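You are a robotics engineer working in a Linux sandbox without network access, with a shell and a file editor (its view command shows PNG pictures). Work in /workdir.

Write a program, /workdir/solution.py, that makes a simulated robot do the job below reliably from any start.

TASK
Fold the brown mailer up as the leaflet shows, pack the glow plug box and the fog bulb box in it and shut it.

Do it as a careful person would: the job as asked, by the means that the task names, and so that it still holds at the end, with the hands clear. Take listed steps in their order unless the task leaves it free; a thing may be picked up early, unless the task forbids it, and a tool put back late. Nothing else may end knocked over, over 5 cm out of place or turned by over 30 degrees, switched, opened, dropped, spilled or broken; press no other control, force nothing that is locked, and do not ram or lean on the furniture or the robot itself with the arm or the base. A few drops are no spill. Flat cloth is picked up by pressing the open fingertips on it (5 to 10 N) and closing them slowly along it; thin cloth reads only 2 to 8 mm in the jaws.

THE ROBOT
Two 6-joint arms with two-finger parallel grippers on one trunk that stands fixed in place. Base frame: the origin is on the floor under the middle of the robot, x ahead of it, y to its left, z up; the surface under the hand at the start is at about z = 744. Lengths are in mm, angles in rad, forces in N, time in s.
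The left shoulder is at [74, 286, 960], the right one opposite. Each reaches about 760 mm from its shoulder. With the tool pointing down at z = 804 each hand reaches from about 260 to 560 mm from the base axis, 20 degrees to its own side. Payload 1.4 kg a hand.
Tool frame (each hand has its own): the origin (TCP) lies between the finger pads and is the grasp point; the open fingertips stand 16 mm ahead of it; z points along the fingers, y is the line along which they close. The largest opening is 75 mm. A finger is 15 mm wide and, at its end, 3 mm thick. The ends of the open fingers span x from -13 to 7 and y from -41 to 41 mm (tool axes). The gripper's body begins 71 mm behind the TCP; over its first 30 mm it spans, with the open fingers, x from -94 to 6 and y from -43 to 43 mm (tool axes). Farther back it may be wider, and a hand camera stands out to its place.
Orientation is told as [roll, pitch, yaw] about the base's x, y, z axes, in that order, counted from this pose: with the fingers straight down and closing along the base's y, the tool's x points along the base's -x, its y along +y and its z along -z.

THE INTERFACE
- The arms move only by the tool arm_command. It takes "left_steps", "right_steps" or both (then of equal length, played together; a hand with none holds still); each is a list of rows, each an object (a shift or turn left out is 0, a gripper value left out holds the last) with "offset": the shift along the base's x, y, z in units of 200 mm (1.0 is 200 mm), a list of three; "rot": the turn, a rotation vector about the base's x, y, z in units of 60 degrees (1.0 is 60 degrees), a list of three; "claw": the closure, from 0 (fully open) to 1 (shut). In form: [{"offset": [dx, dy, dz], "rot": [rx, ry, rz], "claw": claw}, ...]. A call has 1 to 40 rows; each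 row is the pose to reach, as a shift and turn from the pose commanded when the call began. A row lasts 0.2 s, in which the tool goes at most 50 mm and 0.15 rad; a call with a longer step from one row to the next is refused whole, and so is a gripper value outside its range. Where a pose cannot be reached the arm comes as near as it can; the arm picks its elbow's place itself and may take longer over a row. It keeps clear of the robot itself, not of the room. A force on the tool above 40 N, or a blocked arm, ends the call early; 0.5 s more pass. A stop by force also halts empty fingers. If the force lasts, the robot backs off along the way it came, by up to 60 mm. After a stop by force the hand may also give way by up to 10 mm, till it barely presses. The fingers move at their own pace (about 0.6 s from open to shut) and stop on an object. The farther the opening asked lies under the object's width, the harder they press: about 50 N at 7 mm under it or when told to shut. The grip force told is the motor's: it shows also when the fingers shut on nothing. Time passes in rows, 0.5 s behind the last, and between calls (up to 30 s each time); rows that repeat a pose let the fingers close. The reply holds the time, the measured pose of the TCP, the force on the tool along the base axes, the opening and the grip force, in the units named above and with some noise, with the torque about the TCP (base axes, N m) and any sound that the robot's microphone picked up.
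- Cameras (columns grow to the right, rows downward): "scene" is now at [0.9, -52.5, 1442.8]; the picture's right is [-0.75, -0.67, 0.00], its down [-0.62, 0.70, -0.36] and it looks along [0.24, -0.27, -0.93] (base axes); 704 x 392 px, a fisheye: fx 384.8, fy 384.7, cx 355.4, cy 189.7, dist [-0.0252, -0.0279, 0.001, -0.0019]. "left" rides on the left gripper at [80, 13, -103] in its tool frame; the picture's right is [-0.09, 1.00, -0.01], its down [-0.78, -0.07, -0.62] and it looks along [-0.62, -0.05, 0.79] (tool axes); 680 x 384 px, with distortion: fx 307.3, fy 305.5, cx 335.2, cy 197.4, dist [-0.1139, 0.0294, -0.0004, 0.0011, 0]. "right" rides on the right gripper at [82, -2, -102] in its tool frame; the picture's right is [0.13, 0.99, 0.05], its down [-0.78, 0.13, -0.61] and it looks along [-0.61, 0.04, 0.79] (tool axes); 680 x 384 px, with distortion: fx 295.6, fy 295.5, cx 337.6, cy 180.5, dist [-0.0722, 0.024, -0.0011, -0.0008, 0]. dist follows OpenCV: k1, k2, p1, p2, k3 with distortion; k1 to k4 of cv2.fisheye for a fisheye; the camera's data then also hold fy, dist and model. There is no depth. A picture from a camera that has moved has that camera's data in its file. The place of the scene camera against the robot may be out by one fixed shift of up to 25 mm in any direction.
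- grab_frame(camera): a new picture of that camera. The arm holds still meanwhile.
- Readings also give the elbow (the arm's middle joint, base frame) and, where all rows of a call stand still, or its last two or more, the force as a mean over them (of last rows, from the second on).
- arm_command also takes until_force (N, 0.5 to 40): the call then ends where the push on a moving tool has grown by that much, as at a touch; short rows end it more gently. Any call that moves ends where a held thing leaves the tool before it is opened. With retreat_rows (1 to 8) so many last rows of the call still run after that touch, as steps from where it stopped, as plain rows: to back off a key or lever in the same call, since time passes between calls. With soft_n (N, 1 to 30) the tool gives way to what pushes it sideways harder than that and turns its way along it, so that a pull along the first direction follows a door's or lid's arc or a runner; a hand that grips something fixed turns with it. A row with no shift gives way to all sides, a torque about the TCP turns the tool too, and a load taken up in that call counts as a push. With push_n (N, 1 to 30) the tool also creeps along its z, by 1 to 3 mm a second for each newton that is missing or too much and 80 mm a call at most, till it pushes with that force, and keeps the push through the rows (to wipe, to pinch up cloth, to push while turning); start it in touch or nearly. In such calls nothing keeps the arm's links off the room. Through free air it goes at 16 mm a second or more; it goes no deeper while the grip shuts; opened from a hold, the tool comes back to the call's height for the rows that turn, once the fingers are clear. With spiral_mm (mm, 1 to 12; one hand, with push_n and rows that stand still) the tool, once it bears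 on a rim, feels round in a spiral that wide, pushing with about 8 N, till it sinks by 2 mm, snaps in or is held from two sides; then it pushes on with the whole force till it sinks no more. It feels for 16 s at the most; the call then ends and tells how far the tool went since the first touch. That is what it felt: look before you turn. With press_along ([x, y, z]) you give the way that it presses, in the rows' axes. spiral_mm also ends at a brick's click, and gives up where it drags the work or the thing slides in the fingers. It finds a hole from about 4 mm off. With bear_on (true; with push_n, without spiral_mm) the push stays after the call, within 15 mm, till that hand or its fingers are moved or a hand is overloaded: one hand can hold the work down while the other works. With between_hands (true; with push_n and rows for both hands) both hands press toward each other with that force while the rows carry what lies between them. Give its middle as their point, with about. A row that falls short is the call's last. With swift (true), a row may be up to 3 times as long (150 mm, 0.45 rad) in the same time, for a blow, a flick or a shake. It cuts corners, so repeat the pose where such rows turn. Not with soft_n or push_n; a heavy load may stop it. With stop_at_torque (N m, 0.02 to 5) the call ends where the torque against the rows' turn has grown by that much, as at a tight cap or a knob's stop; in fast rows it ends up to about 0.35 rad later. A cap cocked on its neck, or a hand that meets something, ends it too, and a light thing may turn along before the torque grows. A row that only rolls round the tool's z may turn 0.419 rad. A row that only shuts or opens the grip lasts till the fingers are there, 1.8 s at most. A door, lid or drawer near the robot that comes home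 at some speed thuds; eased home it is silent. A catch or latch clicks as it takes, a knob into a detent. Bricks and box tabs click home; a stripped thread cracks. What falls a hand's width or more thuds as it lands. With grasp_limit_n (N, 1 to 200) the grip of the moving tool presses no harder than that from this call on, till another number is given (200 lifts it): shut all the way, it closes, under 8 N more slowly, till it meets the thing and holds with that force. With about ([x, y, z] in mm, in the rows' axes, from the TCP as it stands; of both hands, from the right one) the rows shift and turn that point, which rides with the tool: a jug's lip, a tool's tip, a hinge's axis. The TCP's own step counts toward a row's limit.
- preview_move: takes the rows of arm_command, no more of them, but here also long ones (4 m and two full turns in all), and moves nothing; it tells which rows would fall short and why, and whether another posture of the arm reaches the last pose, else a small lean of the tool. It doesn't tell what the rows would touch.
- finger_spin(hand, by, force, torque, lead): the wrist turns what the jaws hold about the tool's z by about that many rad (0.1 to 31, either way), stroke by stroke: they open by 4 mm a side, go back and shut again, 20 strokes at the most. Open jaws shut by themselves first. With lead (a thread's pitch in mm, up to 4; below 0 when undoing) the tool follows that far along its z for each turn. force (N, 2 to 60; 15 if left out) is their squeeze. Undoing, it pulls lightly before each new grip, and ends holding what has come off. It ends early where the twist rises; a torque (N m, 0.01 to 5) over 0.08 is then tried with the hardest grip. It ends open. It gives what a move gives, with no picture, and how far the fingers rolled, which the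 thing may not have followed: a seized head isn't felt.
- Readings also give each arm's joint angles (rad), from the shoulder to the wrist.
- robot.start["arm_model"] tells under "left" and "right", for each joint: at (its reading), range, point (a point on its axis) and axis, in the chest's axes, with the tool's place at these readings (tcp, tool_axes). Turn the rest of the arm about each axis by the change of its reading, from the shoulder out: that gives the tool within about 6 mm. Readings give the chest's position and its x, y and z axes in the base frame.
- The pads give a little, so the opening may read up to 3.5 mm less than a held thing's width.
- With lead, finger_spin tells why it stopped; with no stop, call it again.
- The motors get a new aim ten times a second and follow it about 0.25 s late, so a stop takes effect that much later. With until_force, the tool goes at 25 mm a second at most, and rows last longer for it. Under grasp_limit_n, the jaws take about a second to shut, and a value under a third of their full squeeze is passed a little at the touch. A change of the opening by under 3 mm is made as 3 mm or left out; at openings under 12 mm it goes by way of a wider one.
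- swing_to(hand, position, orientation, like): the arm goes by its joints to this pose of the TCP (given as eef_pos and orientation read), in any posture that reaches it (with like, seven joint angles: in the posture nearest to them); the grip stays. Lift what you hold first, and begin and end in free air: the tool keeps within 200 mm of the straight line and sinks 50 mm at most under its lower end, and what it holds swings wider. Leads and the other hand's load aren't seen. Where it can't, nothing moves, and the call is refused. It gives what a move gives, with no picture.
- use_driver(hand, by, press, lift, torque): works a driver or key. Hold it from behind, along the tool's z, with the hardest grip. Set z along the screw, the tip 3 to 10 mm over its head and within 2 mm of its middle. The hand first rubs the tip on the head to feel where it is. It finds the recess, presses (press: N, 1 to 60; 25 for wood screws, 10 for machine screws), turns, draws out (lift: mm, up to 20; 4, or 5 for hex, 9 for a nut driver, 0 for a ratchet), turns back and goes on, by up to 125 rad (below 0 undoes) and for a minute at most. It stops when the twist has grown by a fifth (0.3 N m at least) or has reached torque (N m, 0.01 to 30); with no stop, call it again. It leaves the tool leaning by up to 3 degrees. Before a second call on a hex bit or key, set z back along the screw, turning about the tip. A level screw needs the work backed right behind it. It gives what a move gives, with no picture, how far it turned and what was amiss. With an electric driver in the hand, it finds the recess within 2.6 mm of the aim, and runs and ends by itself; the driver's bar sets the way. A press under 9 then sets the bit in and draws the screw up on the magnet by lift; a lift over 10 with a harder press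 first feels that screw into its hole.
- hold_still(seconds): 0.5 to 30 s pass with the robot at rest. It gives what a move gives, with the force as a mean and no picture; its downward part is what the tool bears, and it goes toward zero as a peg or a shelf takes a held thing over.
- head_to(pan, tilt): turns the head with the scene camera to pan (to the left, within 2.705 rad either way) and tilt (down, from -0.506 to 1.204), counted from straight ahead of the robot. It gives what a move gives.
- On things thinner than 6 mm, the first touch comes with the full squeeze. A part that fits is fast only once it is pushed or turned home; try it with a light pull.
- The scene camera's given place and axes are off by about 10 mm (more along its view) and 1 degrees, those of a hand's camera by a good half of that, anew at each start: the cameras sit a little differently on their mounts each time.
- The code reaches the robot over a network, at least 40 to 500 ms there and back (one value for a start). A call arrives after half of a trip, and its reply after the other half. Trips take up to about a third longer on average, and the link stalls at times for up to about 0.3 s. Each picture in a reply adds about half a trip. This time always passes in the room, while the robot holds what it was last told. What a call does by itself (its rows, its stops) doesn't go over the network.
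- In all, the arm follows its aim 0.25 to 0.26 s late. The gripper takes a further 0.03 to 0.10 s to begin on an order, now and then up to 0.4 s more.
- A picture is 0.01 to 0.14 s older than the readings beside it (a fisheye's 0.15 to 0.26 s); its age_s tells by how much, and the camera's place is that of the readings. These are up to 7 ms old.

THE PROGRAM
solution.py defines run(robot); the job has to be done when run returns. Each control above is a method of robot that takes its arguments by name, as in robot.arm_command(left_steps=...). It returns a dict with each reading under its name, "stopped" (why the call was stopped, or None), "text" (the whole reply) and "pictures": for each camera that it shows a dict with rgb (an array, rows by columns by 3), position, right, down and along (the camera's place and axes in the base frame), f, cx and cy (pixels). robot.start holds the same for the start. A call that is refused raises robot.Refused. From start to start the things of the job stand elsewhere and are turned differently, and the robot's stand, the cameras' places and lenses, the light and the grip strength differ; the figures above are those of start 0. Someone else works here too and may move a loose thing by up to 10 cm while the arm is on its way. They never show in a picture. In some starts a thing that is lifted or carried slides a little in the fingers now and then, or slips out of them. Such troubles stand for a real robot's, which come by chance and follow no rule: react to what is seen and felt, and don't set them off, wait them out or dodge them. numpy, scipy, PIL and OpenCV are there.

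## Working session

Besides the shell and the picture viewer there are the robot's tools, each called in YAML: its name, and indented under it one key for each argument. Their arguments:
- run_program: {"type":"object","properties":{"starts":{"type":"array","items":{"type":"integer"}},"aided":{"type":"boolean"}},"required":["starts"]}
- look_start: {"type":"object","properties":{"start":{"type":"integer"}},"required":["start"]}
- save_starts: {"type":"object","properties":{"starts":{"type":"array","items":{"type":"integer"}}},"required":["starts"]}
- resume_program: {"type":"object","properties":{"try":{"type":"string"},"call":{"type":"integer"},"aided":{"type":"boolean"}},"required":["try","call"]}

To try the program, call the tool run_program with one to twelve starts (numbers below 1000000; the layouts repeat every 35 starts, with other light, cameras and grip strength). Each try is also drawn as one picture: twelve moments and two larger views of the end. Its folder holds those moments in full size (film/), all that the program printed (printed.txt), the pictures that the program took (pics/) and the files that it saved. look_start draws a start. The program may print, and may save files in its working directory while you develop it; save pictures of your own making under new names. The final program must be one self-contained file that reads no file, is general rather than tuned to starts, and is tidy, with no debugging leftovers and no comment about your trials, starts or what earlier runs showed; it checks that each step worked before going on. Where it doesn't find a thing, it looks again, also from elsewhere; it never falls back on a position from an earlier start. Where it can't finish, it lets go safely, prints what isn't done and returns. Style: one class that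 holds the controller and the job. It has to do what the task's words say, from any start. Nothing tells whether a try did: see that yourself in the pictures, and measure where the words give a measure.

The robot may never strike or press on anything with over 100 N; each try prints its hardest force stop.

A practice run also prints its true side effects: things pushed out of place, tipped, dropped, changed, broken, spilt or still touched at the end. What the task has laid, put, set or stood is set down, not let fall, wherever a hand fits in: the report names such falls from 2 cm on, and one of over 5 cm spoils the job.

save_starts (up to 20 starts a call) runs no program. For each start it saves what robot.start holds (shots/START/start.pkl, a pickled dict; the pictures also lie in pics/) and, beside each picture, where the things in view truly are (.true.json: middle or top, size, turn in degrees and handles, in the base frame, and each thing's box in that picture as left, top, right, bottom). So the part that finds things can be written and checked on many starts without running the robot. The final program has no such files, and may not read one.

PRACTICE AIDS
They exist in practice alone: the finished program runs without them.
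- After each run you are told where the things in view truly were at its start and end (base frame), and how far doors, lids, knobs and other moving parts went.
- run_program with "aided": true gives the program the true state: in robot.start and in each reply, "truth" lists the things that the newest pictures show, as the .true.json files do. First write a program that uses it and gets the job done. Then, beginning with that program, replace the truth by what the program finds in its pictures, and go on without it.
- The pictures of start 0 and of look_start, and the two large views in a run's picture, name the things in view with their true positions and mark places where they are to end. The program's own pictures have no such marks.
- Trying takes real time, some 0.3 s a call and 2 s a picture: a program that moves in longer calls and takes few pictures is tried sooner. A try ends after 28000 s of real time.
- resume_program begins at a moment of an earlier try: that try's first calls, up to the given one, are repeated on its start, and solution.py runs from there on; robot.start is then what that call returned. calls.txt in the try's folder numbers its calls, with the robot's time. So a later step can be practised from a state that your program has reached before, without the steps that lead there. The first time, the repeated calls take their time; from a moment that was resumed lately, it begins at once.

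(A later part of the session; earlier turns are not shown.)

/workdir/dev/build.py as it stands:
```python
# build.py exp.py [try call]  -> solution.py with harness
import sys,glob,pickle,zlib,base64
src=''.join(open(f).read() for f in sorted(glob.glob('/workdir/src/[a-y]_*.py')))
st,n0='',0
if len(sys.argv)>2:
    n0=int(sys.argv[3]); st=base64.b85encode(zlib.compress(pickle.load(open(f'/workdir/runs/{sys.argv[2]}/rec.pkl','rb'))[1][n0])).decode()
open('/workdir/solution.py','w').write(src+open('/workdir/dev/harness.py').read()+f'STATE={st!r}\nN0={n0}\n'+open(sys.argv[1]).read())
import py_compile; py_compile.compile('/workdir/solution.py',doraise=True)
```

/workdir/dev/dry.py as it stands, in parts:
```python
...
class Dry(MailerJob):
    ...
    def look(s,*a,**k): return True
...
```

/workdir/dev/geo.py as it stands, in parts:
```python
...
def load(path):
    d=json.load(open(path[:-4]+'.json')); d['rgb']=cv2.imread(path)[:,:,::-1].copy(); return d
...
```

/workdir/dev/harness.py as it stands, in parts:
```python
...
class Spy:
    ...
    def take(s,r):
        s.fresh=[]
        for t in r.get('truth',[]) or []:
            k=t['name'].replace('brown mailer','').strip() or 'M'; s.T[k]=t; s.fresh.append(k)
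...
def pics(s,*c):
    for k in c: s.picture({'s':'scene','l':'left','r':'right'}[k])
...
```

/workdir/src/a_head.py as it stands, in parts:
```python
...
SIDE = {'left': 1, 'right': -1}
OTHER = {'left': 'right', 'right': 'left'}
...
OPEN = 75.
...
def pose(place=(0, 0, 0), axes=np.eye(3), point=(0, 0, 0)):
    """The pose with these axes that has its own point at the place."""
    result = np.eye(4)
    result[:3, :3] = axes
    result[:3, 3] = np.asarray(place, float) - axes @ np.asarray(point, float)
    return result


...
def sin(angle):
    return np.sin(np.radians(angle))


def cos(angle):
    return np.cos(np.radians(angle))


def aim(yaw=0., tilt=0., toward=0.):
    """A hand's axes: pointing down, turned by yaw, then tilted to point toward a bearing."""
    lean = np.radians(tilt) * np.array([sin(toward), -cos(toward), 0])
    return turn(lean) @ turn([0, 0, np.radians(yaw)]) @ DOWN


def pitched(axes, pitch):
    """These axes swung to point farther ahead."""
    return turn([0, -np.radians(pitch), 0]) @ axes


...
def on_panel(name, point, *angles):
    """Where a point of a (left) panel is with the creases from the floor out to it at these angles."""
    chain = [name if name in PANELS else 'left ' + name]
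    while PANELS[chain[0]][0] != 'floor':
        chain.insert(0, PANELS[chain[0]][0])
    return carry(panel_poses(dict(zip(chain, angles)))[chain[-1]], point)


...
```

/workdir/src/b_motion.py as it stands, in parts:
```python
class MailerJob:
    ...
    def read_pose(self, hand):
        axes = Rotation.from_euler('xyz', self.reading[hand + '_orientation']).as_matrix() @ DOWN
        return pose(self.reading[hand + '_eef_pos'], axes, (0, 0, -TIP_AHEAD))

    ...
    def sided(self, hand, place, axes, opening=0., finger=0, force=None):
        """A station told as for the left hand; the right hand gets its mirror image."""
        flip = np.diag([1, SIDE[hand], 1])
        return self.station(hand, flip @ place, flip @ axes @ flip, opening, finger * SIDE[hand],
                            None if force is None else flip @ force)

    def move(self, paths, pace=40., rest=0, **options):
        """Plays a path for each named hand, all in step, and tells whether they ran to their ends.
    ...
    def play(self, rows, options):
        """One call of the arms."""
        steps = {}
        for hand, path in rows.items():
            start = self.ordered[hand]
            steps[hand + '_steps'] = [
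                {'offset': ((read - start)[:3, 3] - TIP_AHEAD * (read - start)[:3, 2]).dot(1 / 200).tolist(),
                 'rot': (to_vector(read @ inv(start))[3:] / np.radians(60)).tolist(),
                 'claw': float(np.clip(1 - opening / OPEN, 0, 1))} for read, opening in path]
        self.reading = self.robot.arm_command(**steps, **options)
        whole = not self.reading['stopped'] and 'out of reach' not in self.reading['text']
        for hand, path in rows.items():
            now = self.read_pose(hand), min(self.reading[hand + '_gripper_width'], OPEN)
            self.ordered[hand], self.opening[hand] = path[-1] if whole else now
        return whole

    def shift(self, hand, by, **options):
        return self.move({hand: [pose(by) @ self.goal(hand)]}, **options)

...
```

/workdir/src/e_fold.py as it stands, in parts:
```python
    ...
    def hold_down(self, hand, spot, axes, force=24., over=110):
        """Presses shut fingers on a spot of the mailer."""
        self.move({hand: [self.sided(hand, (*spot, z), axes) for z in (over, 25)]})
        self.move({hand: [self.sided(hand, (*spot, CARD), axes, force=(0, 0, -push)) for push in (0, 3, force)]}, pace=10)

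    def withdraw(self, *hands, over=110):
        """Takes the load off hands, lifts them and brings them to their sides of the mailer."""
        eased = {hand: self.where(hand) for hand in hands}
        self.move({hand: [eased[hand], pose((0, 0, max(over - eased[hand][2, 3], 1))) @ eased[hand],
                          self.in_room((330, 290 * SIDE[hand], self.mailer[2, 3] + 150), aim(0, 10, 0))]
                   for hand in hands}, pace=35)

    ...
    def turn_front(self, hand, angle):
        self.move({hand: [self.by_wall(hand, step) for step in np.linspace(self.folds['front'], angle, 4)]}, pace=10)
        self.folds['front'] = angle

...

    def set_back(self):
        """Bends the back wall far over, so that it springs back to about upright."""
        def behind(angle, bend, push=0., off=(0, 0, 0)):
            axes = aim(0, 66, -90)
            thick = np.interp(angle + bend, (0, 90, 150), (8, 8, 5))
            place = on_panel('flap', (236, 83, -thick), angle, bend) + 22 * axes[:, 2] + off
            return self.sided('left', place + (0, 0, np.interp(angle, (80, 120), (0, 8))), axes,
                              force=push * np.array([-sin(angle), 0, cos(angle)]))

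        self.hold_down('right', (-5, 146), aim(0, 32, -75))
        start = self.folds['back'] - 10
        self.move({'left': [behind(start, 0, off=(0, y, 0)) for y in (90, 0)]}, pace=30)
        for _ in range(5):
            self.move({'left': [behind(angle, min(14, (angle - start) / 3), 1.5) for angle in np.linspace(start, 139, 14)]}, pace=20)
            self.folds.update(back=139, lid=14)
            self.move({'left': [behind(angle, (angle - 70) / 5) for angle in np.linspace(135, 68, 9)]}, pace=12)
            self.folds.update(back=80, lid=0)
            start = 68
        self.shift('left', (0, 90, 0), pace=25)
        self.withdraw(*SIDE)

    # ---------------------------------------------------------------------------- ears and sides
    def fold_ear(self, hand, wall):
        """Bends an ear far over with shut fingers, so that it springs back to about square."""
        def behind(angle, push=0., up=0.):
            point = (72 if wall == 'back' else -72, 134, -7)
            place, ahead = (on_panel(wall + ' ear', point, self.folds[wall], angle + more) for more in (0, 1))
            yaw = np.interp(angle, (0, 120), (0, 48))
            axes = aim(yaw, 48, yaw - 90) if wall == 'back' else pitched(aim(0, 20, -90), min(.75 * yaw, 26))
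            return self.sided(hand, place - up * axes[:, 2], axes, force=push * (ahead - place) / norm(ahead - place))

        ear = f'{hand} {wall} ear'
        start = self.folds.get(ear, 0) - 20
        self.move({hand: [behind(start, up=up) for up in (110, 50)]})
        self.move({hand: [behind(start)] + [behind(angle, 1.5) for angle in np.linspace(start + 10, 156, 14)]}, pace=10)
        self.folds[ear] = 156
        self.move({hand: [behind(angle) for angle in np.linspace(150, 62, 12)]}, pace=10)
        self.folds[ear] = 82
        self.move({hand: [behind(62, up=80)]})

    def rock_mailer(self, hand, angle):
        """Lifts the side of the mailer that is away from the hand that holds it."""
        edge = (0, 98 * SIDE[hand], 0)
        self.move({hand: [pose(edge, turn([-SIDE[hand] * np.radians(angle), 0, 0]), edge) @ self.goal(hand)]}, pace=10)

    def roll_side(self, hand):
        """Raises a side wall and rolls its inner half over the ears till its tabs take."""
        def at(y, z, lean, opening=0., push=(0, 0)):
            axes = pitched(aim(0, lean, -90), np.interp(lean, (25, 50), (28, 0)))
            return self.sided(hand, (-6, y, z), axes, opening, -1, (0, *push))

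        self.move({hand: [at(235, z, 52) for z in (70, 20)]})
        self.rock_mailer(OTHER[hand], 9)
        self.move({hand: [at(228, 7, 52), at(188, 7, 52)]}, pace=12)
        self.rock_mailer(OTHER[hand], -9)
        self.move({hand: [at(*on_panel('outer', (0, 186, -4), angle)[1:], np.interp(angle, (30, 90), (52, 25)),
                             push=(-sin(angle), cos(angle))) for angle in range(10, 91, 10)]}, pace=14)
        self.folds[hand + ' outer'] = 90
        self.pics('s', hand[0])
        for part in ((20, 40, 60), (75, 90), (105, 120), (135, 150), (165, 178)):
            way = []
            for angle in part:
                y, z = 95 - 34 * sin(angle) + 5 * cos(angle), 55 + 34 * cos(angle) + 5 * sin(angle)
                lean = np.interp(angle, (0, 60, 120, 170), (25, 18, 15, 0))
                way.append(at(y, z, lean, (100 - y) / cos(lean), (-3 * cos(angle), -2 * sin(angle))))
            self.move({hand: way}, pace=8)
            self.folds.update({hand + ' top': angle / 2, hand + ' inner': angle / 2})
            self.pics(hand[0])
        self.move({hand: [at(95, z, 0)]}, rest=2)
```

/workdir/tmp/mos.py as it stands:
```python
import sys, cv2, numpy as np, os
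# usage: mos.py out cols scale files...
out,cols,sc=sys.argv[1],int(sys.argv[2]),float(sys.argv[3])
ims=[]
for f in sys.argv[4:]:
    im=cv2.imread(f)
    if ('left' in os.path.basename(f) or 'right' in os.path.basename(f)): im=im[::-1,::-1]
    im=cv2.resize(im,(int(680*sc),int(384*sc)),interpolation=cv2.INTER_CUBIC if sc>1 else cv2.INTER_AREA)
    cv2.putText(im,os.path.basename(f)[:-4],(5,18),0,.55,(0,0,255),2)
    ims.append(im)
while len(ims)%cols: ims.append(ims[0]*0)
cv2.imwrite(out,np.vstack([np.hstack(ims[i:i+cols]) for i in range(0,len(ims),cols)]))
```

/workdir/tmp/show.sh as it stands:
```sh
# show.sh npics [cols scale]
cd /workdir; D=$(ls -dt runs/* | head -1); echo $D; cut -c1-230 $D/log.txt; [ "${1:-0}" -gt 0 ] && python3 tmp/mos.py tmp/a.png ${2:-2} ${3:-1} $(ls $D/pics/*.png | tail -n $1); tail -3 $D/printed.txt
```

```bash
cd /workdir && sh tmp/show.sh 4 2 0.8
```

```text
runs/046_start10
137 r(-108 -61 63) e(-3.5 -0.1 -1.5) F(2 1 -0) w46 M(-8 -3 2|-0/0) B=80 F=33 rfe=52
138 r(-71 -61 24) e(4.2 5.0 4.3) F(1 2 1) w2 M(1 1 2|-1/0) B=77 F=54 rfe=52
139 r(-61 -61 27) e(6.0 5.8 5.2) F(-2 -1 9) w2 M(1 2 2|-1/0) B=77 F=78 rfe=52
141 l(80 165 47) e(-0.6 1.5 0.2) F(0 -0 1) w0 M(-9 -2 2|-0/0) B=77 F=78 rfe=52
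142 l(39 60 27) e(-0.7 -1.0 1.4) F(-2 2 1) w0 M(-9 -2 2|-0/0) B=71 F=78 lbe=152 rfe=52
143 l(29 120 26) e(0.8 -0.2 0.2) F(-2 -1 2) w0 M(-9 -2 2|-0/0) B=71 F=78 lbe=78 rfe=52
144 l(4 174 79) e(2.2 1.0 -2.2) F(2 -0 -1) w0 M(-9 -2 2|-0/0) F=78 lbe=78 rfe=52
145 l(-82 146 60) e(-0.4 -0.7 0.8) F(-0 0 -0) w0 M(-9 -2 2|-0/0) B=71 F=78 lbe=78 rfe=52
146 l(-43 60 25) e(-52.7 71.3 -1.6) F(-0 0 -2) w0 M(-8 -2 2|1/0) B=71 F=77 lbe=78 rfe=52 !! stopped in row 7 (left hand): the force on the tool passed its limit at 40 N (the readings are from after the stop); the commanded pose is
147 l(-31 121 26) e(1.8 0.5 1.9) F(-3 1 0) w0 M(1 -10 3|-0/0) B=71 F=76 lbe=78 lfe=52 rfe=52
148 l(-55 148 97) e(2.9 0.9 0.2) F(-0 -1 -1) w0 M(-0 -9 3|-0/0) B=71 F=76 lbe=78 lfe=46 rfe=52
149 l(-46 283 150) e(-0.1 0.8 1.4) F(-2 -0 -0) w0 M(-0 -9 3|-0/0) B=71 F=76 lbe=78 lfe=46 rfe=52
151 r(-71 -61 24) e(7.7 6.6 7.2) F(0 -0 2) w2 M(4 3 5|0/1) B=71 F=52 lbe=78 rfe=52
152 r(-103 -61 84) e(4.8 6.1 4.5) F(-1 -0 1) w40 M(4 3 2|0/0) B=71 F=44 lbe=78 rfe=52
153 r(-105 -290 150) e(6.4 6.9 4.6) F(-2 0 -1) w40 M(4 3 2|0/0) F=44 lbe=78 rfe=52
155 l(-97 61 63) e(-0.5 0.6 1.1) F(0 0 0) w46 M(-8 -3 2|0/0) B=71 F=44 lbe=78 lfe=46 rfe=52
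156 l(-71 61 24) e(1.9 -0.1 2.1) F(-0 -0 -0) w2 M(-4 -2 3|0/0) B=71 F=55 lbe=78 lfe=46 rfe=52
157 l(-61 61 27) e(3.1 -0.2 3.0) F(-1 1 2) w2 M(-3 -3 3|0/1) B=71 F=77 lbe=78 lfe=46 rfe=52
159 r(81 -165 45) e(6.2 4.9 5.5) F(-4 -0 1) w0 M(-8 -3 3|-0/1) B=71 F=77 lbe=78 rfe=52
160 r(41 -61 28) e(5.4 6.4 4.6) F(-2 -0 1) w0 M(-10 -3 3|-0/1) B=67 F=78 lbe=78 rbe=160 rfe=52
161 r(31 -120 28) e(7.6 5.8 5.0) F(-3 1 0) w0 M(-10 -3 3|-0/1) B=67 F=78 lbe=78 rbe=83 rfe=52
162 r(6 -174 82) e(8.1 4.1 2.0) F(2 -0 -1) w0 M(-10 -3 3|-0/1) B=67 F=78 lbe=78 rbe=83 rfe=52
163 r(-56 -150 68) e(4.2 5.7 6.6) F(-1 -1 1) w0 M(-10 -3 3|-0/1) B=67 F=77 lbe=78 rbe=83 rfe=52
164 r(-44 -60 25) e(7.7 5.5 5.0) F(0 -1 1) w0 M(-10 -3 3|-0/1) B=67 F=77 lbe=78 rbe=83 rfe=160
165 r(-32 -121 27) e(6.8 5.3 5.0) F(-1 0 1) w0 M(-10 -3 3|-0/1) B=67 F=77 lbe=78 rbe=83 rfe=84
166 r(-56 -148 98) e(9.1 5.6 4.8) F(2 1 1) w0 M(-10 -3 3|-0/1) B=67 F=77 lbe=78 rbe=83 rfe=84
167 r(-126 -294 150) e(5.0 5.8 3.6) F(1 -1 0) w0 M(-9 -3 3|-0/1) B=67 F=77 lbe=78 rbe=83 rfe=84
t= 414.7
```

```bash
cd /workdir && python3 - <<'E'
import pickle
for run,n in (('046',146),('044',143)):
  for r in pickle.load(open(f'runs/{run}_start10/rec.pkl','rb'))[0]:
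    if r['n']==n: print([l for l in r['text'].split('\n') if not l.startswith(('left_','right_','chest','head','time'))])
s=open('src/e_fold.py').read()
s=s.replace("def behind(angle, push=0., up=0.):\n            point = (72 if wall == 'back' else -72, 134, -7)","def behind(angle, push=0., up=0., gap=0.):\n            point = (72, 134, -7) if wall == 'back' else (-75, 134, -7 - gap)")
s=s.replace("[behind(start, up=up) for up in (110, 50)]","[behind(start, up=up, gap=20) for up in (110, 50)]").replace("[behind(start)] + [behind(angle, 1.5)","[behind(start, gap=20)] + [behind(angle, 1.5)")
open('src/e_fold.py','w').write(s)
s=open('src/b_motion.py').read()
s=s.replace('''        for hand, path in rows.items():
            now = self.read_pose(hand), min(self.reading[hand + '_gripper_width'], OPEN)
            self.ordered[hand], self.opening[hand] = path[-1] if whole else now
''','''        for hand, path in rows.items():
            self.ordered[hand], self.opening[hand] = path[-1]
        if not whole:
            self.ordered = {hand: self.read_pose(hand) for hand in SIDE}
''')
open('src/b_motion.py','w').write(s)
E
cat > tmp/e.py <<'E'
SHOW=['right','back wall','front wall']
class Dev(MailerJob):
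    def main(s):
        s.ordered['right']=s.read_pose('right'); s.turn_front('left',90); s.look(); s.roll_side('right')
E
python3 dev/build.py tmp/e.py 046_start10 168
```

```text
["left joints allow a turn about the tool's z of: [2.793, -1.571]", 'stops so far: 1, the hardest at 40 N', 'stopped in row 7 (left hand): the force on the tool passed its limit at 40 N (the readings are from after the stop); the commanded pose is now the measured one']
["left hand out of reach, approached as far as the arm can: row 8 (row 8: the arm would meet the robot's body; short by 4.0 mm and 0.052 rad)", "left joints allow a turn about the tool's z of: [0.0, -0.873]"]
```

resume_program:
  try: "046_start10"
  call: 168
  aided: true

```text
start 10: the program ran to its end; ended at 443 s after 20 calls; force stops 5, the hardest at 55 N; side effects: pk mailer front is still touched; pk mailer right side is still touched; pk mailer right roll is still touched; pk mailer right inner is still touched; picture: runs/047_start10/film.png
truly, at the start (base frame, mm): brown mailer middle [429.0, -73.0, 749.0], turned -90.0 degrees; glow plug box middle [341.0, -331.0, 760.0], turned 115.0 degrees; brown mailer inside top [433.0, -73.0, 751.0], turned -90.0 degrees; fog bulb box middle [407.0, 386.0, 761.0], turned -118.0 degrees; brown mailer right front ear middle [348.0, -193.0, 749.0], turned to -0.0 degrees (shut 90.0, open 0.0); brown mailer left front ear middle [347.0, 46.0, 749.0], turned to -0.0 degrees (shut 90.0, open 0.0); brown mailer right outer wall middle [430.0, -198.0, 749.0], turned to -0.0 degrees (shut 90.0, open 0.0); brown mailer right wall top middle [430.0, -228.0, 749.0], turned to 0.0 degrees (shut 90.0, open 0.0); brown mailer right inner wall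 middle [430.0, -258.0, 749.0], turned to 0.0 degrees (shut 90.0, open 0.0); brown mailer left inner wall middle [429.0, 111.0, 749.0], turned to 0.0 degrees (shut 90.0, open 0.0); brown mailer left wall top middle [429.0, 81.0, 749.0], turned to 0.0 degrees (shut 90.0, open 0.0); brown mailer left outer wall middle [429.0, 52.0, 749.0], turned to -0.0 degrees (shut 90.0, open 0.0); brown mailer front wall middle [347.0, -74.0, 749.0], turned to 0.0 degrees (shut 90.0, open 0.0); brown mailer right back ear middle [511.0, -193.0, 749.0], turned to 0.0 degrees (shut 90.0, open 0.0); brown mailer left back ear middle [511.0, 46.0, 749.0], turned to 0.0 degrees (shut 90.0, open 0.0); brown mailer back wall middle [512.0, -73.0, 749.0], turned to -0.0 degrees (shut 90.0, open 0.0)
truly, at the end (base frame, mm): brown mailer middle [435.0, 16.0, 750.0], turned -84.0 degrees; glow plug box middle [341.0, -331.0, 760.0], turned 115.0 degrees; brown mailer inside top [439.0, 16.0, 751.0], turned -84.0 degrees; fog bulb box middle [407.0, 386.0, 761.0], turned -118.0 degrees; brown mailer right wall top middle [446.0, -81.0, 805.0], turned to 36.0 degrees (shut 90.0, open 0.0); brown mailer right inner wall middle [443.0, -55.0, 797.0], turned to 79.8 degrees (shut 90.0, open 0.0); brown mailer right outer wall middle [446.0, -82.0, 776.0], turned to 89.2 degrees (shut 90.0, open 0.0); brown mailer left front ear middle [383.0, 123.0, 776.0], turned to 46.2 degrees (shut 90.0, open 0.0); brown mailer right front ear middle [413.0, -82.0, 776.0], turned to 89.4 degrees (shut 90.0, open 0.0); brown mailer right back ear middle [489.0, -73.0, 782.0], turned to 92.3 degrees (shut 90.0, open 0.0); brown mailer front wall middle [378.0, 9.0, 776.0], turned to 86.7 degrees (shut 90.0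, open 0.0); brown mailer left outer wall middle [421.0, 140.0, 750.0], turned to 0.9 degrees (shut 90.0, open 0.0); brown mailer left back ear middle [468.0, 120.0, 782.0], turned to 77.8 degrees (shut 90.0, open 0.0); brown mailer right lid wing middle [544.0, -79.0, 850.0], turned to 0.0 degrees (shut 90.0, open 0.0); brown mailer left wall top middle [418.0, 170.0, 751.0], turned to 1.3 degrees (shut 90.0, open 0.0); brown mailer back wall middle [502.0, 23.0, 774.0], turned to 67.7 degrees (shut 90.0, open 0.0)
truly, parts that move: brown mailer right front ear turns from 90 (shut) to 0 (open) degrees: -0 at the start, -0 to 160.5 on the way, 89.4 at the end; brown mailer left front ear turns from 90 (shut) to 0 (open) degrees: -0 at the start, -0 to 52.4 on the way, 46.2 at the end; brown mailer right outer wall turns from 90 (shut) to 0 (open) degrees: -0 at the start, -0 to 90.9 on the way, 89.2 at the end; brown mailer right wall top turns from 90 (shut) to 0 (open) degrees: 0 at the start, 0 to 55 on the way, 36 at the end; brown mailer right inner wall turns from 90 (shut) to 0 (open) degrees: 0 at the start, 0 to 79.8 on the way, 79.8 at the end; brown mailer left inner wall turns from 90 (shut) to 0 (open) degrees: 0 at the start, 0 to 0 on the way, -0 at the end; brown mailer left wall top turns from 90 (shut) to 0 (open) degrees: 0 at the start, 0 to 1.5 on the way, 1.3 at the end; brown mailer left outer wall turns from 90 (shut) to 0 (open) degrees: -0 at the start, -0 to 6.9 on the way, 0.9 at the end
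```

```bash
cd /workdir && sh tmp/show.sh 6 2 0.9
```

```text
runs/047_start10
169 l(-56 61 27) e(2.7 -2.4 2.8) F(-4 0 2) w2 M(-4 -5 3|0/1) B=67 F=88 rbe=83 rfe=84
171 r(-8 -235 20) e(-0.3 -1.1 1.7) F(-3 2 1) w0 M(-8 -2 3|-1/1) B=67 F=88 rbe=83 rfe=84
172 l(-60 69 32) e(3.7 -1.5 3.0) F(-2 -3 6) w2 M(-7 -0 18|-1/8) B=67 F=88 rbe=83 rfe=84
173 r(-7 -188 7) e(1.1 -1.4 -1.8) F(-2 -0 0) w0 M(-7 -0 18|-1/8) B=67 F=87 rbe=83 rfe=84
174 l(-60 65 27) e(2.8 -0.1 3.0) F(-2 4 3) w2 M(-6 2 3|-1/0) B=68 F=88 rbe=83 rfe=84 riw=4 row=9 rwt=5
175 r(-8 -100 94) e(1.4 -3.4 -1.7) F(3 -1 -1) w0 M(-5 -0 3|0/0) F=88 rbe=86 rfe=89 riw=5 row=83 rwt=6
178 r(-8 -81 74) e(1.5 0.6 4.4) F(-0 -2 3) w34 M(-5 -0 3|0/0) F=88 rbe=97 rfe=90 riw=14 row=90 rwt=43
180 r(-8 -84 54) e(2.9 6.2 8.1) F(-4 -3 9) w40 M(-5 -0 3|0/0) B=68 F=88 rbe=100 rfe=90 riw=26 row=90 rwt=55
182 r(-9 -90 36) e(4.5 13.2 25.4) F(-6 -4 15) w40 M(-4 0 3|0/0) B=68 F=88 rbe=101 rfe=98 riw=27 row=91 rwt=54 !! stopped in row 5 (right hand): the force on the tool passed its limit at 43 N (the readings are from after the stop);
184 r(-10 -99 26) e(13.7 18.1 33.5) F(-4 -2 14) w34 M(-3 0 3|0/0) B=68 F=88 rbe=100 rfe=103 riw=38 row=91 rwt=52 !! stopped in row 6 (right hand): the force on the tool passed its limit at 50 N (the readings are from after the sto
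186 r(-10 -108 23) e(16.6 21.1 34.9) F(-5 -1 17) w21 M(-1 1 3|0/0) B=68 F=87 rbe=96 rfe=96 riw=68 row=91 rwt=40 !! stopped in row 6 (right hand): the force on the tool passed its limit at 47 N (the readings are from after the stop
188 r(-7 -95 24) e(20.7 8.9 34.1) F(-2 -1 6) w22 M(3 4 3|0/0) B=68 F=87 rbe=89 rfe=94 riw=74 row=87 rwt=37 !! stopped in row 3 (right hand): the force on the tool passed its limit at 55 N (the readings are from after the stop); th
t= 442.6
```

View /workdir/tmp/a.png

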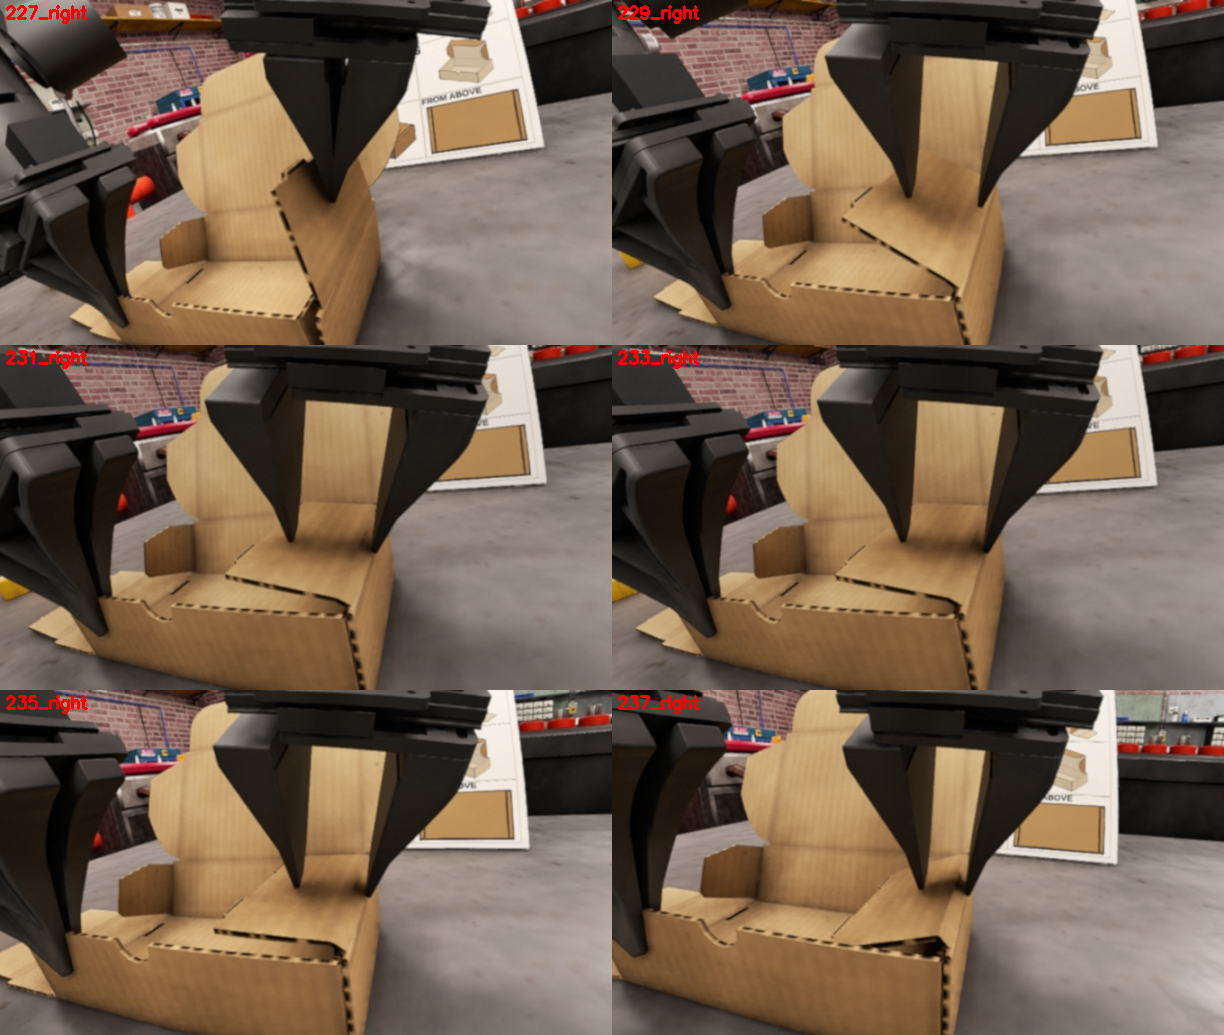

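```bash
cd /workdir
python3 - <<'E'
s=open('src/e_fold.py').read()
i=s.index("    def roll_side(")
s=s[:i]+'''    def by_side(self, hand, y, z, lean, opening=0., push=(0, 0)):
        """A hand's station with its inner fingertip in the plane across the side wall."""
        axes = pitched(aim(0, lean, -90), np.interp(lean, (25, 50), (26, 0)))
        return self.sided(hand, (-6, y, z), axes, opening, -1, (0, *push))

    def raise_side(self, hand):
        self.move({hand: [self.by_side(hand, 235, z, 52) for z in (70, 20)]})
        self.rock_mailer(OTHER[hand], 9)
        self.move({hand: [self.by_side(hand, y, 8, 52) for y in (228, 188)]}, pace=12)
        self.rock_mailer(OTHER[hand], -9)
        self.move({hand: [self.by_side(hand, *on_panel('outer', (0, 186, -4), angle)[1:], np.interp(angle, (30, 90), (52, 25)),
                                       push=(-sin(angle), cos(angle))) for angle in range(10, 91, 10)]}, pace=14)
        self.folds[hand + ' outer'] = 90

    def roll_side(self, hand):
        """Rolls the inner half of a side wall over the ears till its tabs take."""
        for part in ((20, 40, 60, 75, 90), (105, 120), (135, 150), (165, 178)):
            way = []
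            for angle in part:
                y, z = 94 - 35 * sin(angle) + 5 * cos(angle), 57 + 35 * cos(angle) + 4 * sin(angle)
                lean = np.interp(angle, (0, 60, 120, 170), (25, 18, 15, 0))
                outer = np.interp(angle, (0, 50, 100, 130), (100, 110, 110, 101))
                way.append(self.by_side(hand, y, z, lean, (outer - y) / cos(lean), (0, -2 * sin(angle))))
            if not self.move({hand: way}, pace=8):
                return
            self.folds.update({hand + ' top': angle / 2, hand + ' inner': angle / 2})
            self.pics(hand[0])
        self.move({hand: [self.by_side(hand, 95, z, 0)]}, rest=2)
'''
open('src/e_fold.py','w').write(s)
E
cat > tmp/e.py <<'E'
SHOW=['right','back wall','front wall']
class Dev(MailerJob):
    def main(s):
        h='right'; s.roll_side(h); s.pics('r'); s.move({h:[s.by_side(h,75,30,0,40)]},pace=8,rest=2); s.pics('r')
E
python3 dev/build.py tmp/e.py 047_start10 175
```

```text
(no output)
```

resume_program:
  try: "047_start10"
  call: 175
  aided: true

```text
start 10: the program ran to its end; ended at 443 s after 12 calls; force stops 0; side effects: pk mailer front is still touched; pk mailer right side is still touched; pk mailer right inner is still touched; picture: runs/048_start10/film.png
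truly, at the start (base frame, mm): brown mailer middle [429.0, -73.0, 749.0], turned -90.0 degrees; glow plug box middle [341.0, -331.0, 760.0], turned 115.0 degrees; brown mailer inside top [433.0, -73.0, 751.0], turned -90.0 degrees; fog bulb box middle [407.0, 386.0, 761.0], turned -118.0 degrees; brown mailer right front ear middle [348.0, -193.0, 749.0], turned to -0.0 degrees (shut 90.0, open 0.0); brown mailer left front ear middle [347.0, 46.0, 749.0], turned to -0.0 degrees (shut 90.0, open 0.0); brown mailer right outer wall middle [430.0, -198.0, 749.0], turned to -0.0 degrees (shut 90.0, open 0.0); brown mailer right wall top middle [430.0, -228.0, 749.0], turned to 0.0 degrees (shut 90.0, open 0.0); brown mailer right inner wall middle [430.0, -258.0, 749.0], turned to 0.0 degrees (shut 90.0, open 0.0); brown mailer left inner wall middle [429.0, 111.0, 749.0], turned to 0.0 degrees (shut 90.0, open 0.0); brown mailer left wall top middle [429.0, 81.0, 749.0], turned to 0.0 degrees (shut 90.0, open 0.0); brown mailer left outer wall middle [429.0, 52.0, 749.0], turned to -0.0 degrees (shut 90.0, open 0.0); brown mailer front wall middle [347.0, -74.0, 749.0], turned to 0.0 degrees (shut 90.0, open 0.0); brown mailer right back ear middle [511.0, -193.0, 749.0], turned to 0.0 degrees (shut 90.0, open 0.0); brown mailer left back ear middle [511.0, 46.0, 749.0], turned to 0.0 degrees (shut 90.0, open 0.0); brown mailer back wall middle [512.0, -73.0, 749.0], turned to -0.0 degrees (shut 90.0, open 0.0)
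truly, at the end (base frame, mm): brown mailer middle [427.0, 10.0, 749.0], turned -85.0 degrees; glow plug box middle [341.0, -331.0, 760.0], turned 115.0 degrees; brown mailer inside top [431.0, 11.0, 751.0], turned -85.0 degrees; fog bulb box middle [407.0, 386.0, 761.0], turned -118.0 degrees; brown mailer right inner wall middle [434.0, -65.0, 793.0], turned to 102.3 degrees (shut 90.0, open 0.0); brown mailer right wall top middle [436.0, -87.0, 806.0], turned to 24.5 degrees (shut 90.0, open 0.0); brown mailer right outer wall middle [436.0, -88.0, 776.0], turned to 88.8 degrees (shut 90.0, open 0.0); brown mailer right front ear middle [403.0, -88.0, 775.0], turned to 89.4 degrees (shut 90.0, open 0.0); brown mailer left front ear middle [377.0, 118.0, 775.0], turned to 46.2 degrees (shut 90.0, open 0.0); brown mailer right back ear middle [477.0, -81.0, 782.0], turned to 89.0 degrees (shut 90.0, open 0.0); brown mailer front wall middle [369.0, 5.0, 776.0], turned to 87.9 degrees (shut 90.0, open 0.0); brown mailer left outer wall middle [415.0, 135.0, 750.0], turned to 0.9 degrees (shut 90.0, open 0.0); brown mailer left back ear middle [460.0, 114.0, 781.0], turned to 77.8 degrees (shut 90.0, open 0.0); brown mailer left wall top middle [412.0, 164.0, 750.0], turned to 1.3 degrees (shut 90.0, open 0.0); brown mailer back wall middle [492.0, 16.0, 774.0], turned to 69.5 degrees (shut 90.0, open 0.0); brown mailer right lid wing middle [531.0, -87.0, 852.0], turned to 0.0 degrees (shut 90.0, open 0.0)
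truly, parts that move: brown mailer right front ear turns from 90 (shut) to 0 (open) degrees: -0 at the start, -0 to 102.3 on the way, 89.4 at the end; brown mailer left front ear turns from 90 (shut) to 0 (open) degrees: -0 at the start, -0 to 46.6 on the way, 46.2 at the end; brown mailer right outer wall turns from 90 (shut) to 0 (open) degrees: -0 at the start, -0 to 90.9 on the way, 88.8 at the end; brown mailer right wall top turns from 90 (shut) to 0 (open) degrees: 0 at the start, 0 to 53.5 on the way, 24.5 at the end; brown mailer right inner wall turns from 90 (shut) to 0 (open) degrees: 0 at the start, 0 to 110.9 on the way, 102.3 at the end; brown mailer left inner wall turns from 90 (shut) to 0 (open) degrees: 0 at the start, 0 to 0 on the way, -0 at the end; brown mailer left wall top turns from 90 (shut) to 0 (open) degrees: 0 at the start, 0 to 1.5 on the way, 1.3 at the end; brown mailer left outer wall turns from 90 (shut) to 0 (open) degrees: -0 at the start, -0 to 6.9 on the way, 0.9 at the end
```

```bash
cd /workdir && sh tmp/show.sh 6 3 0.7
```

```text
runs/048_start10
176 r(-8 -88 54) e(3.1 3.0 5.0) F(-3 -2 4) w52 M(-5 -0 3|0/0) B=68 F=88 rbe=100 rfe=90 riw=32 row=90 rwt=54
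178 r(-8 -85 38) e(4.9 6.8 6.9) F(1 0 4) w44 M(-5 -0 3|0/0) B=67 F=88 rbe=94 rfe=90 riw=74 row=90 rwt=37
180 r(-9 -88 29) e(5.5 6.7 12.2) F(-7 -7 22) w31 M(-5 -0 2|-1/0) B=68 F=88 rbe=93 rfe=102 riw=104 row=91 rwt=22
182 r(-7 -94 25) e(3.9 11.3 13.2) F(-6 -8 27) w28 M(-5 -0 2|-1/0) B=68 F=88 rbe=91 rfe=92 riw=111 row=90 rwt=20
184 r(-7 -95 25) e(4.5 11.0 14.0) F(-5 -5 28) w28 M(-5 -0 2|-1/0) B=69 F=88 rbe=90 rfe=90 riw=110 row=90 rwt=21
186 r(-7 -95 33) e(8.2 13.1 5.7) F(-1 2 1) w40 M(-5 -1 2|-1/0) B=69 F=88 rbe=89 rfe=89 riw=102 row=89 rwt=24
t= 442.8
```

View /workdir/tmp/a.png

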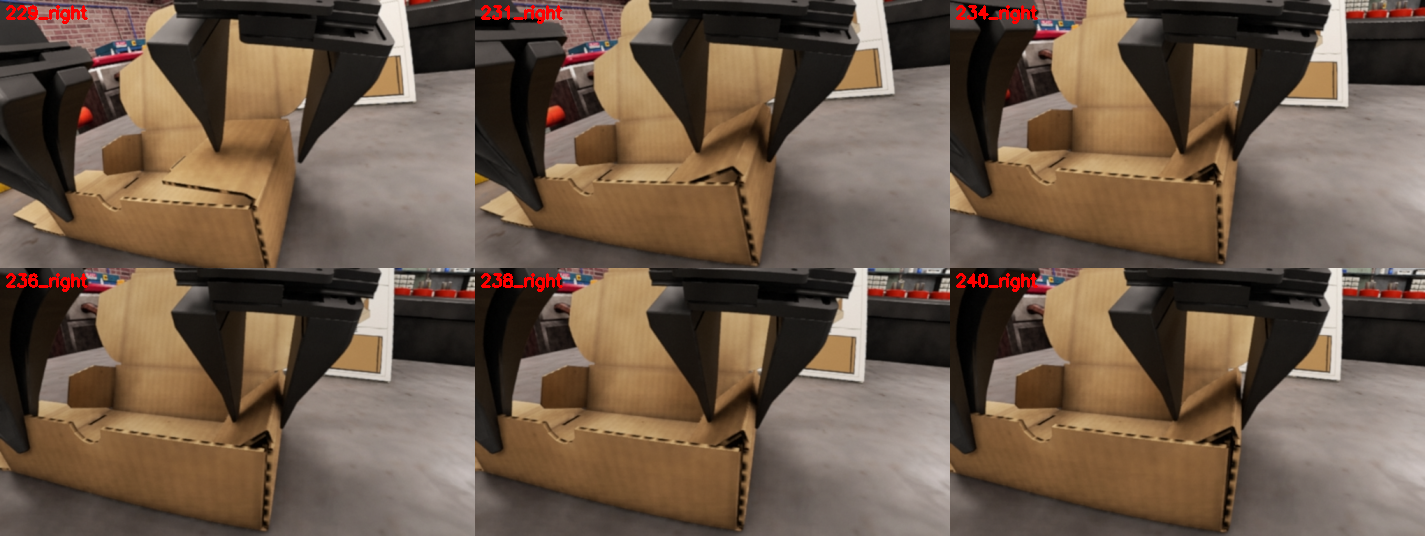

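```bash
cd /workdir
python3 - <<'E'
s=open('src/e_fold.py').read()
i=s.index("    def set_back("); j=s.index("    # ---------------------------------------------------------------------------- ears")
s=s[:i]+'''    def behind_flap(self, hand, angle, bend=0., push=0., out=0.):
        """A hand's station with its shut fingers lying behind the side of the tuck flap."""
        axes = aim(0, 66, -90)
        thick = np.interp(angle + bend, (0, 90, 150), (8, 8, 5))
        place = on_panel('flap', (236, 83 + out, -thick), angle, bend) + 22 * axes[:, 2]
        return self.sided(hand, place + (0, 0, np.interp(angle, (80, 120), (0, 8))), axes,
                          force=push * np.array([-sin(angle), 0, cos(angle)]))

    def set_back(self):
        """Bends the back wall far over, so that it springs back to about upright."""
        self.hold_down('right', (-5, 146), aim(0, 32, -75))
        start = self.folds['back'] - 12
        self.move({'left': [self.behind_flap('left', start, out=out) for out in (90, 0)]}, pace=30)
        for _ in range(5):
            self.move({'left': [self.behind_flap('left', angle, min(14, (angle - start) / 3), 1.5)
                                for angle in np.linspace(start, 142, 14)]}, pace=20)
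            self.folds.update(back=139, lid=14)
            self.move({'left': [self.behind_flap('left', angle, (angle - 70) / 5) for angle in np.linspace(135, 68, 9)]}, pace=12)
            self.folds.update(back=80, lid=0)
            start = 68
        self.shift('left', (0, 90, 0), pace=25)
        self.withdraw(*SIDE)

    def nudge_back(self, hand):
        start = self.folds['back'] - 10
        self.move({hand: [self.behind_flap(hand, start, out=out) for out in (90, 0)]}, pace=30)
        self.move({hand: [self.behind_flap(hand, angle) for angle in (70, 80, 90, 96, 90, 85, 80, 75, 70)]}, pace=8)
        self.move({hand: [self.behind_flap(hand, 70, out=90)]})

'''+s[j:]
open('src/e_fold.py','w').write(s)
E
cat > tmp/e.py <<'E'
SHOW=['right','back wall','front wall']
class Dev(MailerJob):
    def main(s):
        h='right'; s.nudge_back(h); s.raise_side(h); s.roll_side(h); s.pics('r'); s.move({h:[s.by_side(h,75,30,0,40)]},pace=8,rest=2); s.pics('r')
E
python3 dev/build.py tmp/e.py 047_start10 170
```

```text
(no output)
```

resume_program:
  try: "047_start10"
  call: 170
  aided: true

```text
start 10: the program ran to its end; ended at 454 s after 18 calls; force stops 0; side effects: pk mailer front is still touched; pk mailer right inner is still touched; picture: runs/049_start10/film.png
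truly, at the start (base frame, mm): brown mailer middle [429.0, -73.0, 749.0], turned -90.0 degrees; glow plug box middle [341.0, -331.0, 760.0], turned 115.0 degrees; brown mailer inside top [433.0, -73.0, 751.0], turned -90.0 degrees; fog bulb box middle [407.0, 386.0, 761.0], turned -118.0 degrees; brown mailer right front ear middle [348.0, -193.0, 749.0], turned to -0.0 degrees (shut 90.0, open 0.0); brown mailer left front ear middle [347.0, 46.0, 749.0], turned to -0.0 degrees (shut 90.0, open 0.0); brown mailer right outer wall middle [430.0, -198.0, 749.0], turned to -0.0 degrees (shut 90.0, open 0.0); brown mailer right wall top middle [430.0, -228.0, 749.0], turned to 0.0 degrees (shut 90.0, open 0.0); brown mailer right inner wall middle [430.0, -258.0, 749.0], turned to 0.0 degrees (shut 90.0, open 0.0); brown mailer left inner wall middle [429.0, 111.0, 749.0], turned to 0.0 degrees (shut 90.0, open 0.0); brown mailer left wall top middle [429.0, 81.0, 749.0], turned to 0.0 degrees (shut 90.0, open 0.0); brown mailer left outer wall middle [429.0, 52.0, 749.0], turned to -0.0 degrees (shut 90.0, open 0.0); brown mailer front wall middle [347.0, -74.0, 749.0], turned to 0.0 degrees (shut 90.0, open 0.0); brown mailer right back ear middle [511.0, -193.0, 749.0], turned to 0.0 degrees (shut 90.0, open 0.0); brown mailer left back ear middle [511.0, 46.0, 749.0], turned to 0.0 degrees (shut 90.0, open 0.0); brown mailer back wall middle [512.0, -73.0, 749.0], turned to -0.0 degrees (shut 90.0, open 0.0)
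truly, at the end (base frame, mm): brown mailer middle [427.0, 9.0, 750.0], turned -85.0 degrees; glow plug box middle [341.0, -331.0, 760.0], turned 115.0 degrees; brown mailer inside top [431.0, 10.0, 751.0], turned -85.0 degrees; fog bulb box middle [407.0, 386.0, 761.0], turned -118.0 degrees; brown mailer right wall top middle [437.0, -88.0, 805.0], turned to 51.6 degrees (shut 90.0, open 0.0); brown mailer right inner wall middle [435.0, -70.0, 786.0], turned to 95.4 degrees (shut 90.0, open 0.0); brown mailer right outer wall middle [437.0, -90.0, 777.0], turned to 87.6 degrees (shut 90.0, open 0.0); brown mailer right front ear middle [404.0, -89.0, 776.0], turned to 89.2 degrees (shut 90.0, open 0.0); brown mailer left front ear middle [377.0, 117.0, 776.0], turned to 46.2 degrees (shut 90.0, open 0.0); brown mailer right back ear middle [472.0, -82.0, 778.0], turned to 89.0 degrees (shut 90.0, open 0.0); brown mailer front wall middle [370.0, 4.0, 777.0], turned to 87.6 degrees (shut 90.0, open 0.0); brown mailer left outer wall middle [415.0, 134.0, 750.0], turned to 0.9 degrees (shut 90.0, open 0.0); brown mailer left back ear middle [454.0, 113.0, 778.0], turned to 77.8 degrees (shut 90.0, open 0.0); brown mailer right lid wing middle [511.0, -89.0, 857.0], turned to 0.0 degrees (shut 90.0, open 0.0); brown mailer left wall top middle [412.0, 164.0, 751.0], turned to 1.3 degrees (shut 90.0, open 0.0); brown mailer back wall middle [488.0, 15.0, 776.0], turned to 81.0 degrees (shut 90.0, open 0.0)
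truly, parts that move: brown mailer right front ear turns from 90 (shut) to 0 (open) degrees: -0 at the start, -0 to 90 on the way, 89.2 at the end; brown mailer left front ear turns from 90 (shut) to 0 (open) degrees: -0 at the start, -0 to 46.4 on the way, 46.2 at the end; brown mailer right outer wall turns from 90 (shut) to 0 (open) degrees: -0 at the start, -0 to 90.5 on the way, 87.6 at the end; brown mailer right wall top turns from 90 (shut) to 0 (open) degrees: 0 at the start, 0 to 68.3 on the way, 51.6 at the end; brown mailer right inner wall turns from 90 (shut) to 0 (open) degrees: 0 at the start, 0 to 117.4 on the way, 95.4 at the end; brown mailer left inner wall turns from 90 (shut) to 0 (open) degrees: 0 at the start, 0 to 0 on the way, -0 at the end; brown mailer left wall top turns from 90 (shut) to 0 (open) degrees: 0 at the start, 0 to 1.5 on the way, 1.3 at the end; brown mailer left outer wall turns from 90 (shut) to 0 (open) degrees: -0 at the start, -0 to 6.6 on the way, 0.9 at the end
```

```bash
cd /workdir && sh tmp/show.sh 6 3 0.7
```

```text
runs/049_start10
171 r(160 -63 144) e(-1.2 0.8 3.2) F(2 0 -0) w0 M(-8 -2 3|-1/1) B=67 F=88 rbe=83 rfe=84
172 r(125 -63 162) e(1.8 -0.6 0.6) F(-0 1 0) w0 M(-9 -2 3|-1/1) B=80 F=88 rbe=83
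173 r(125 -153 164) e(2.7 -0.3 -1.9) F(3 0 -1) w0 M(-8 -2 3|-1/1) B=80 F=88 rfe=84
174 r(-7 -235 20) e(1.2 1.1 2.5) F(-3 1 2) w0 M(-8 -2 3|-1/1) B=80 F=88 rbe=83 rfe=84
175 l(-60 69 32) e(4.4 -1.6 3.0) F(-1 -2 5) w2 M(-6 -0 17|0/8) B=79 F=88 rfe=84
176 r(-7 -188 8) e(-0.6 -1.2 -2.8) F(0 -1 -1) w0 M(-6 -0 17|-1/8) B=79 F=88 rbe=83 rfe=84
177 l(-60 65 27) e(2.8 -0.1 3.5) F(-1 3 3) w2 M(-6 2 3|0/1) B=79 F=88 rbe=83 rfe=84 riw=4 row=8 rwt=4
178 r(-8 -100 94) e(2.3 -2.6 -1.0) F(1 -1 -0) w0 M(-6 -0 3|0/1) F=88 rbe=88 rfe=89 riw=6 row=83 rwt=7
179 r(-8 -88 54) e(2.6 2.9 4.6) F(-4 -1 4) w52 M(-6 -0 3|0/0) B=78 F=88 rbe=97 rfe=90 riw=16 row=90 rwt=68
181 r(-8 -85 38) e(3.3 6.1 5.8) F(-2 -1 3) w44 M(-5 -0 3|0/0) B=79 F=88 rbe=98 rfe=90 riw=47 row=90 rwt=66
183 r(-9 -88 29) e(6.0 3.8 5.3) F(-2 -1 4) w29 M(-5 -0 3|0/0) B=80 F=88 rbe=93 rfe=90 riw=78 row=90 rwt=64
185 r(-7 -94 25) e(6.0 2.8 5.9) F(-1 -1 1) w13 M(-5 -0 3|0/0) B=81 F=88 rbe=90 rfe=90 riw=117 row=90 rwt=53 !! stopped in row 4 (right hand): the held thing left the tool; the commanded pose is now the measured one
187 r(-7 -95 33) e(4.9 2.3 -0.1) F(-1 0 -1) w40 M(-6 -2 3|-1/1) B=81 F=88 rbe=89 rfe=89 riw=95 row=88 rwt=52
t= 453.5
```

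```bash
cd /workdir && cat > tmp/e.py <<'E'
SHOW=['right','back wall','front wall']
class Dev(MailerJob):
    def main(s):
        h='right'
        s.move({h:[s.by_side(h,95,27,0)]},rest=4); s.pics('r')
        s.move({h:[s.by_side(h,95,27,0)]},rest=8)
        s.move({h:[s.by_side(h,75,30,0,30)]},pace=8,rest=2)
        s.move({h:[s.by_side(h,80,38,0,30)]*2+[s.by_side(h,95,38,0)]},pace=8,rest=4); s.pics('r')
        s.move({h:[s.by_side(h,75,38,0,30)]},pace=8,rest=2); s.pics('r')
E
python3 dev/build.py tmp/e.py 049_start10 185
```

```text
(no output)
```

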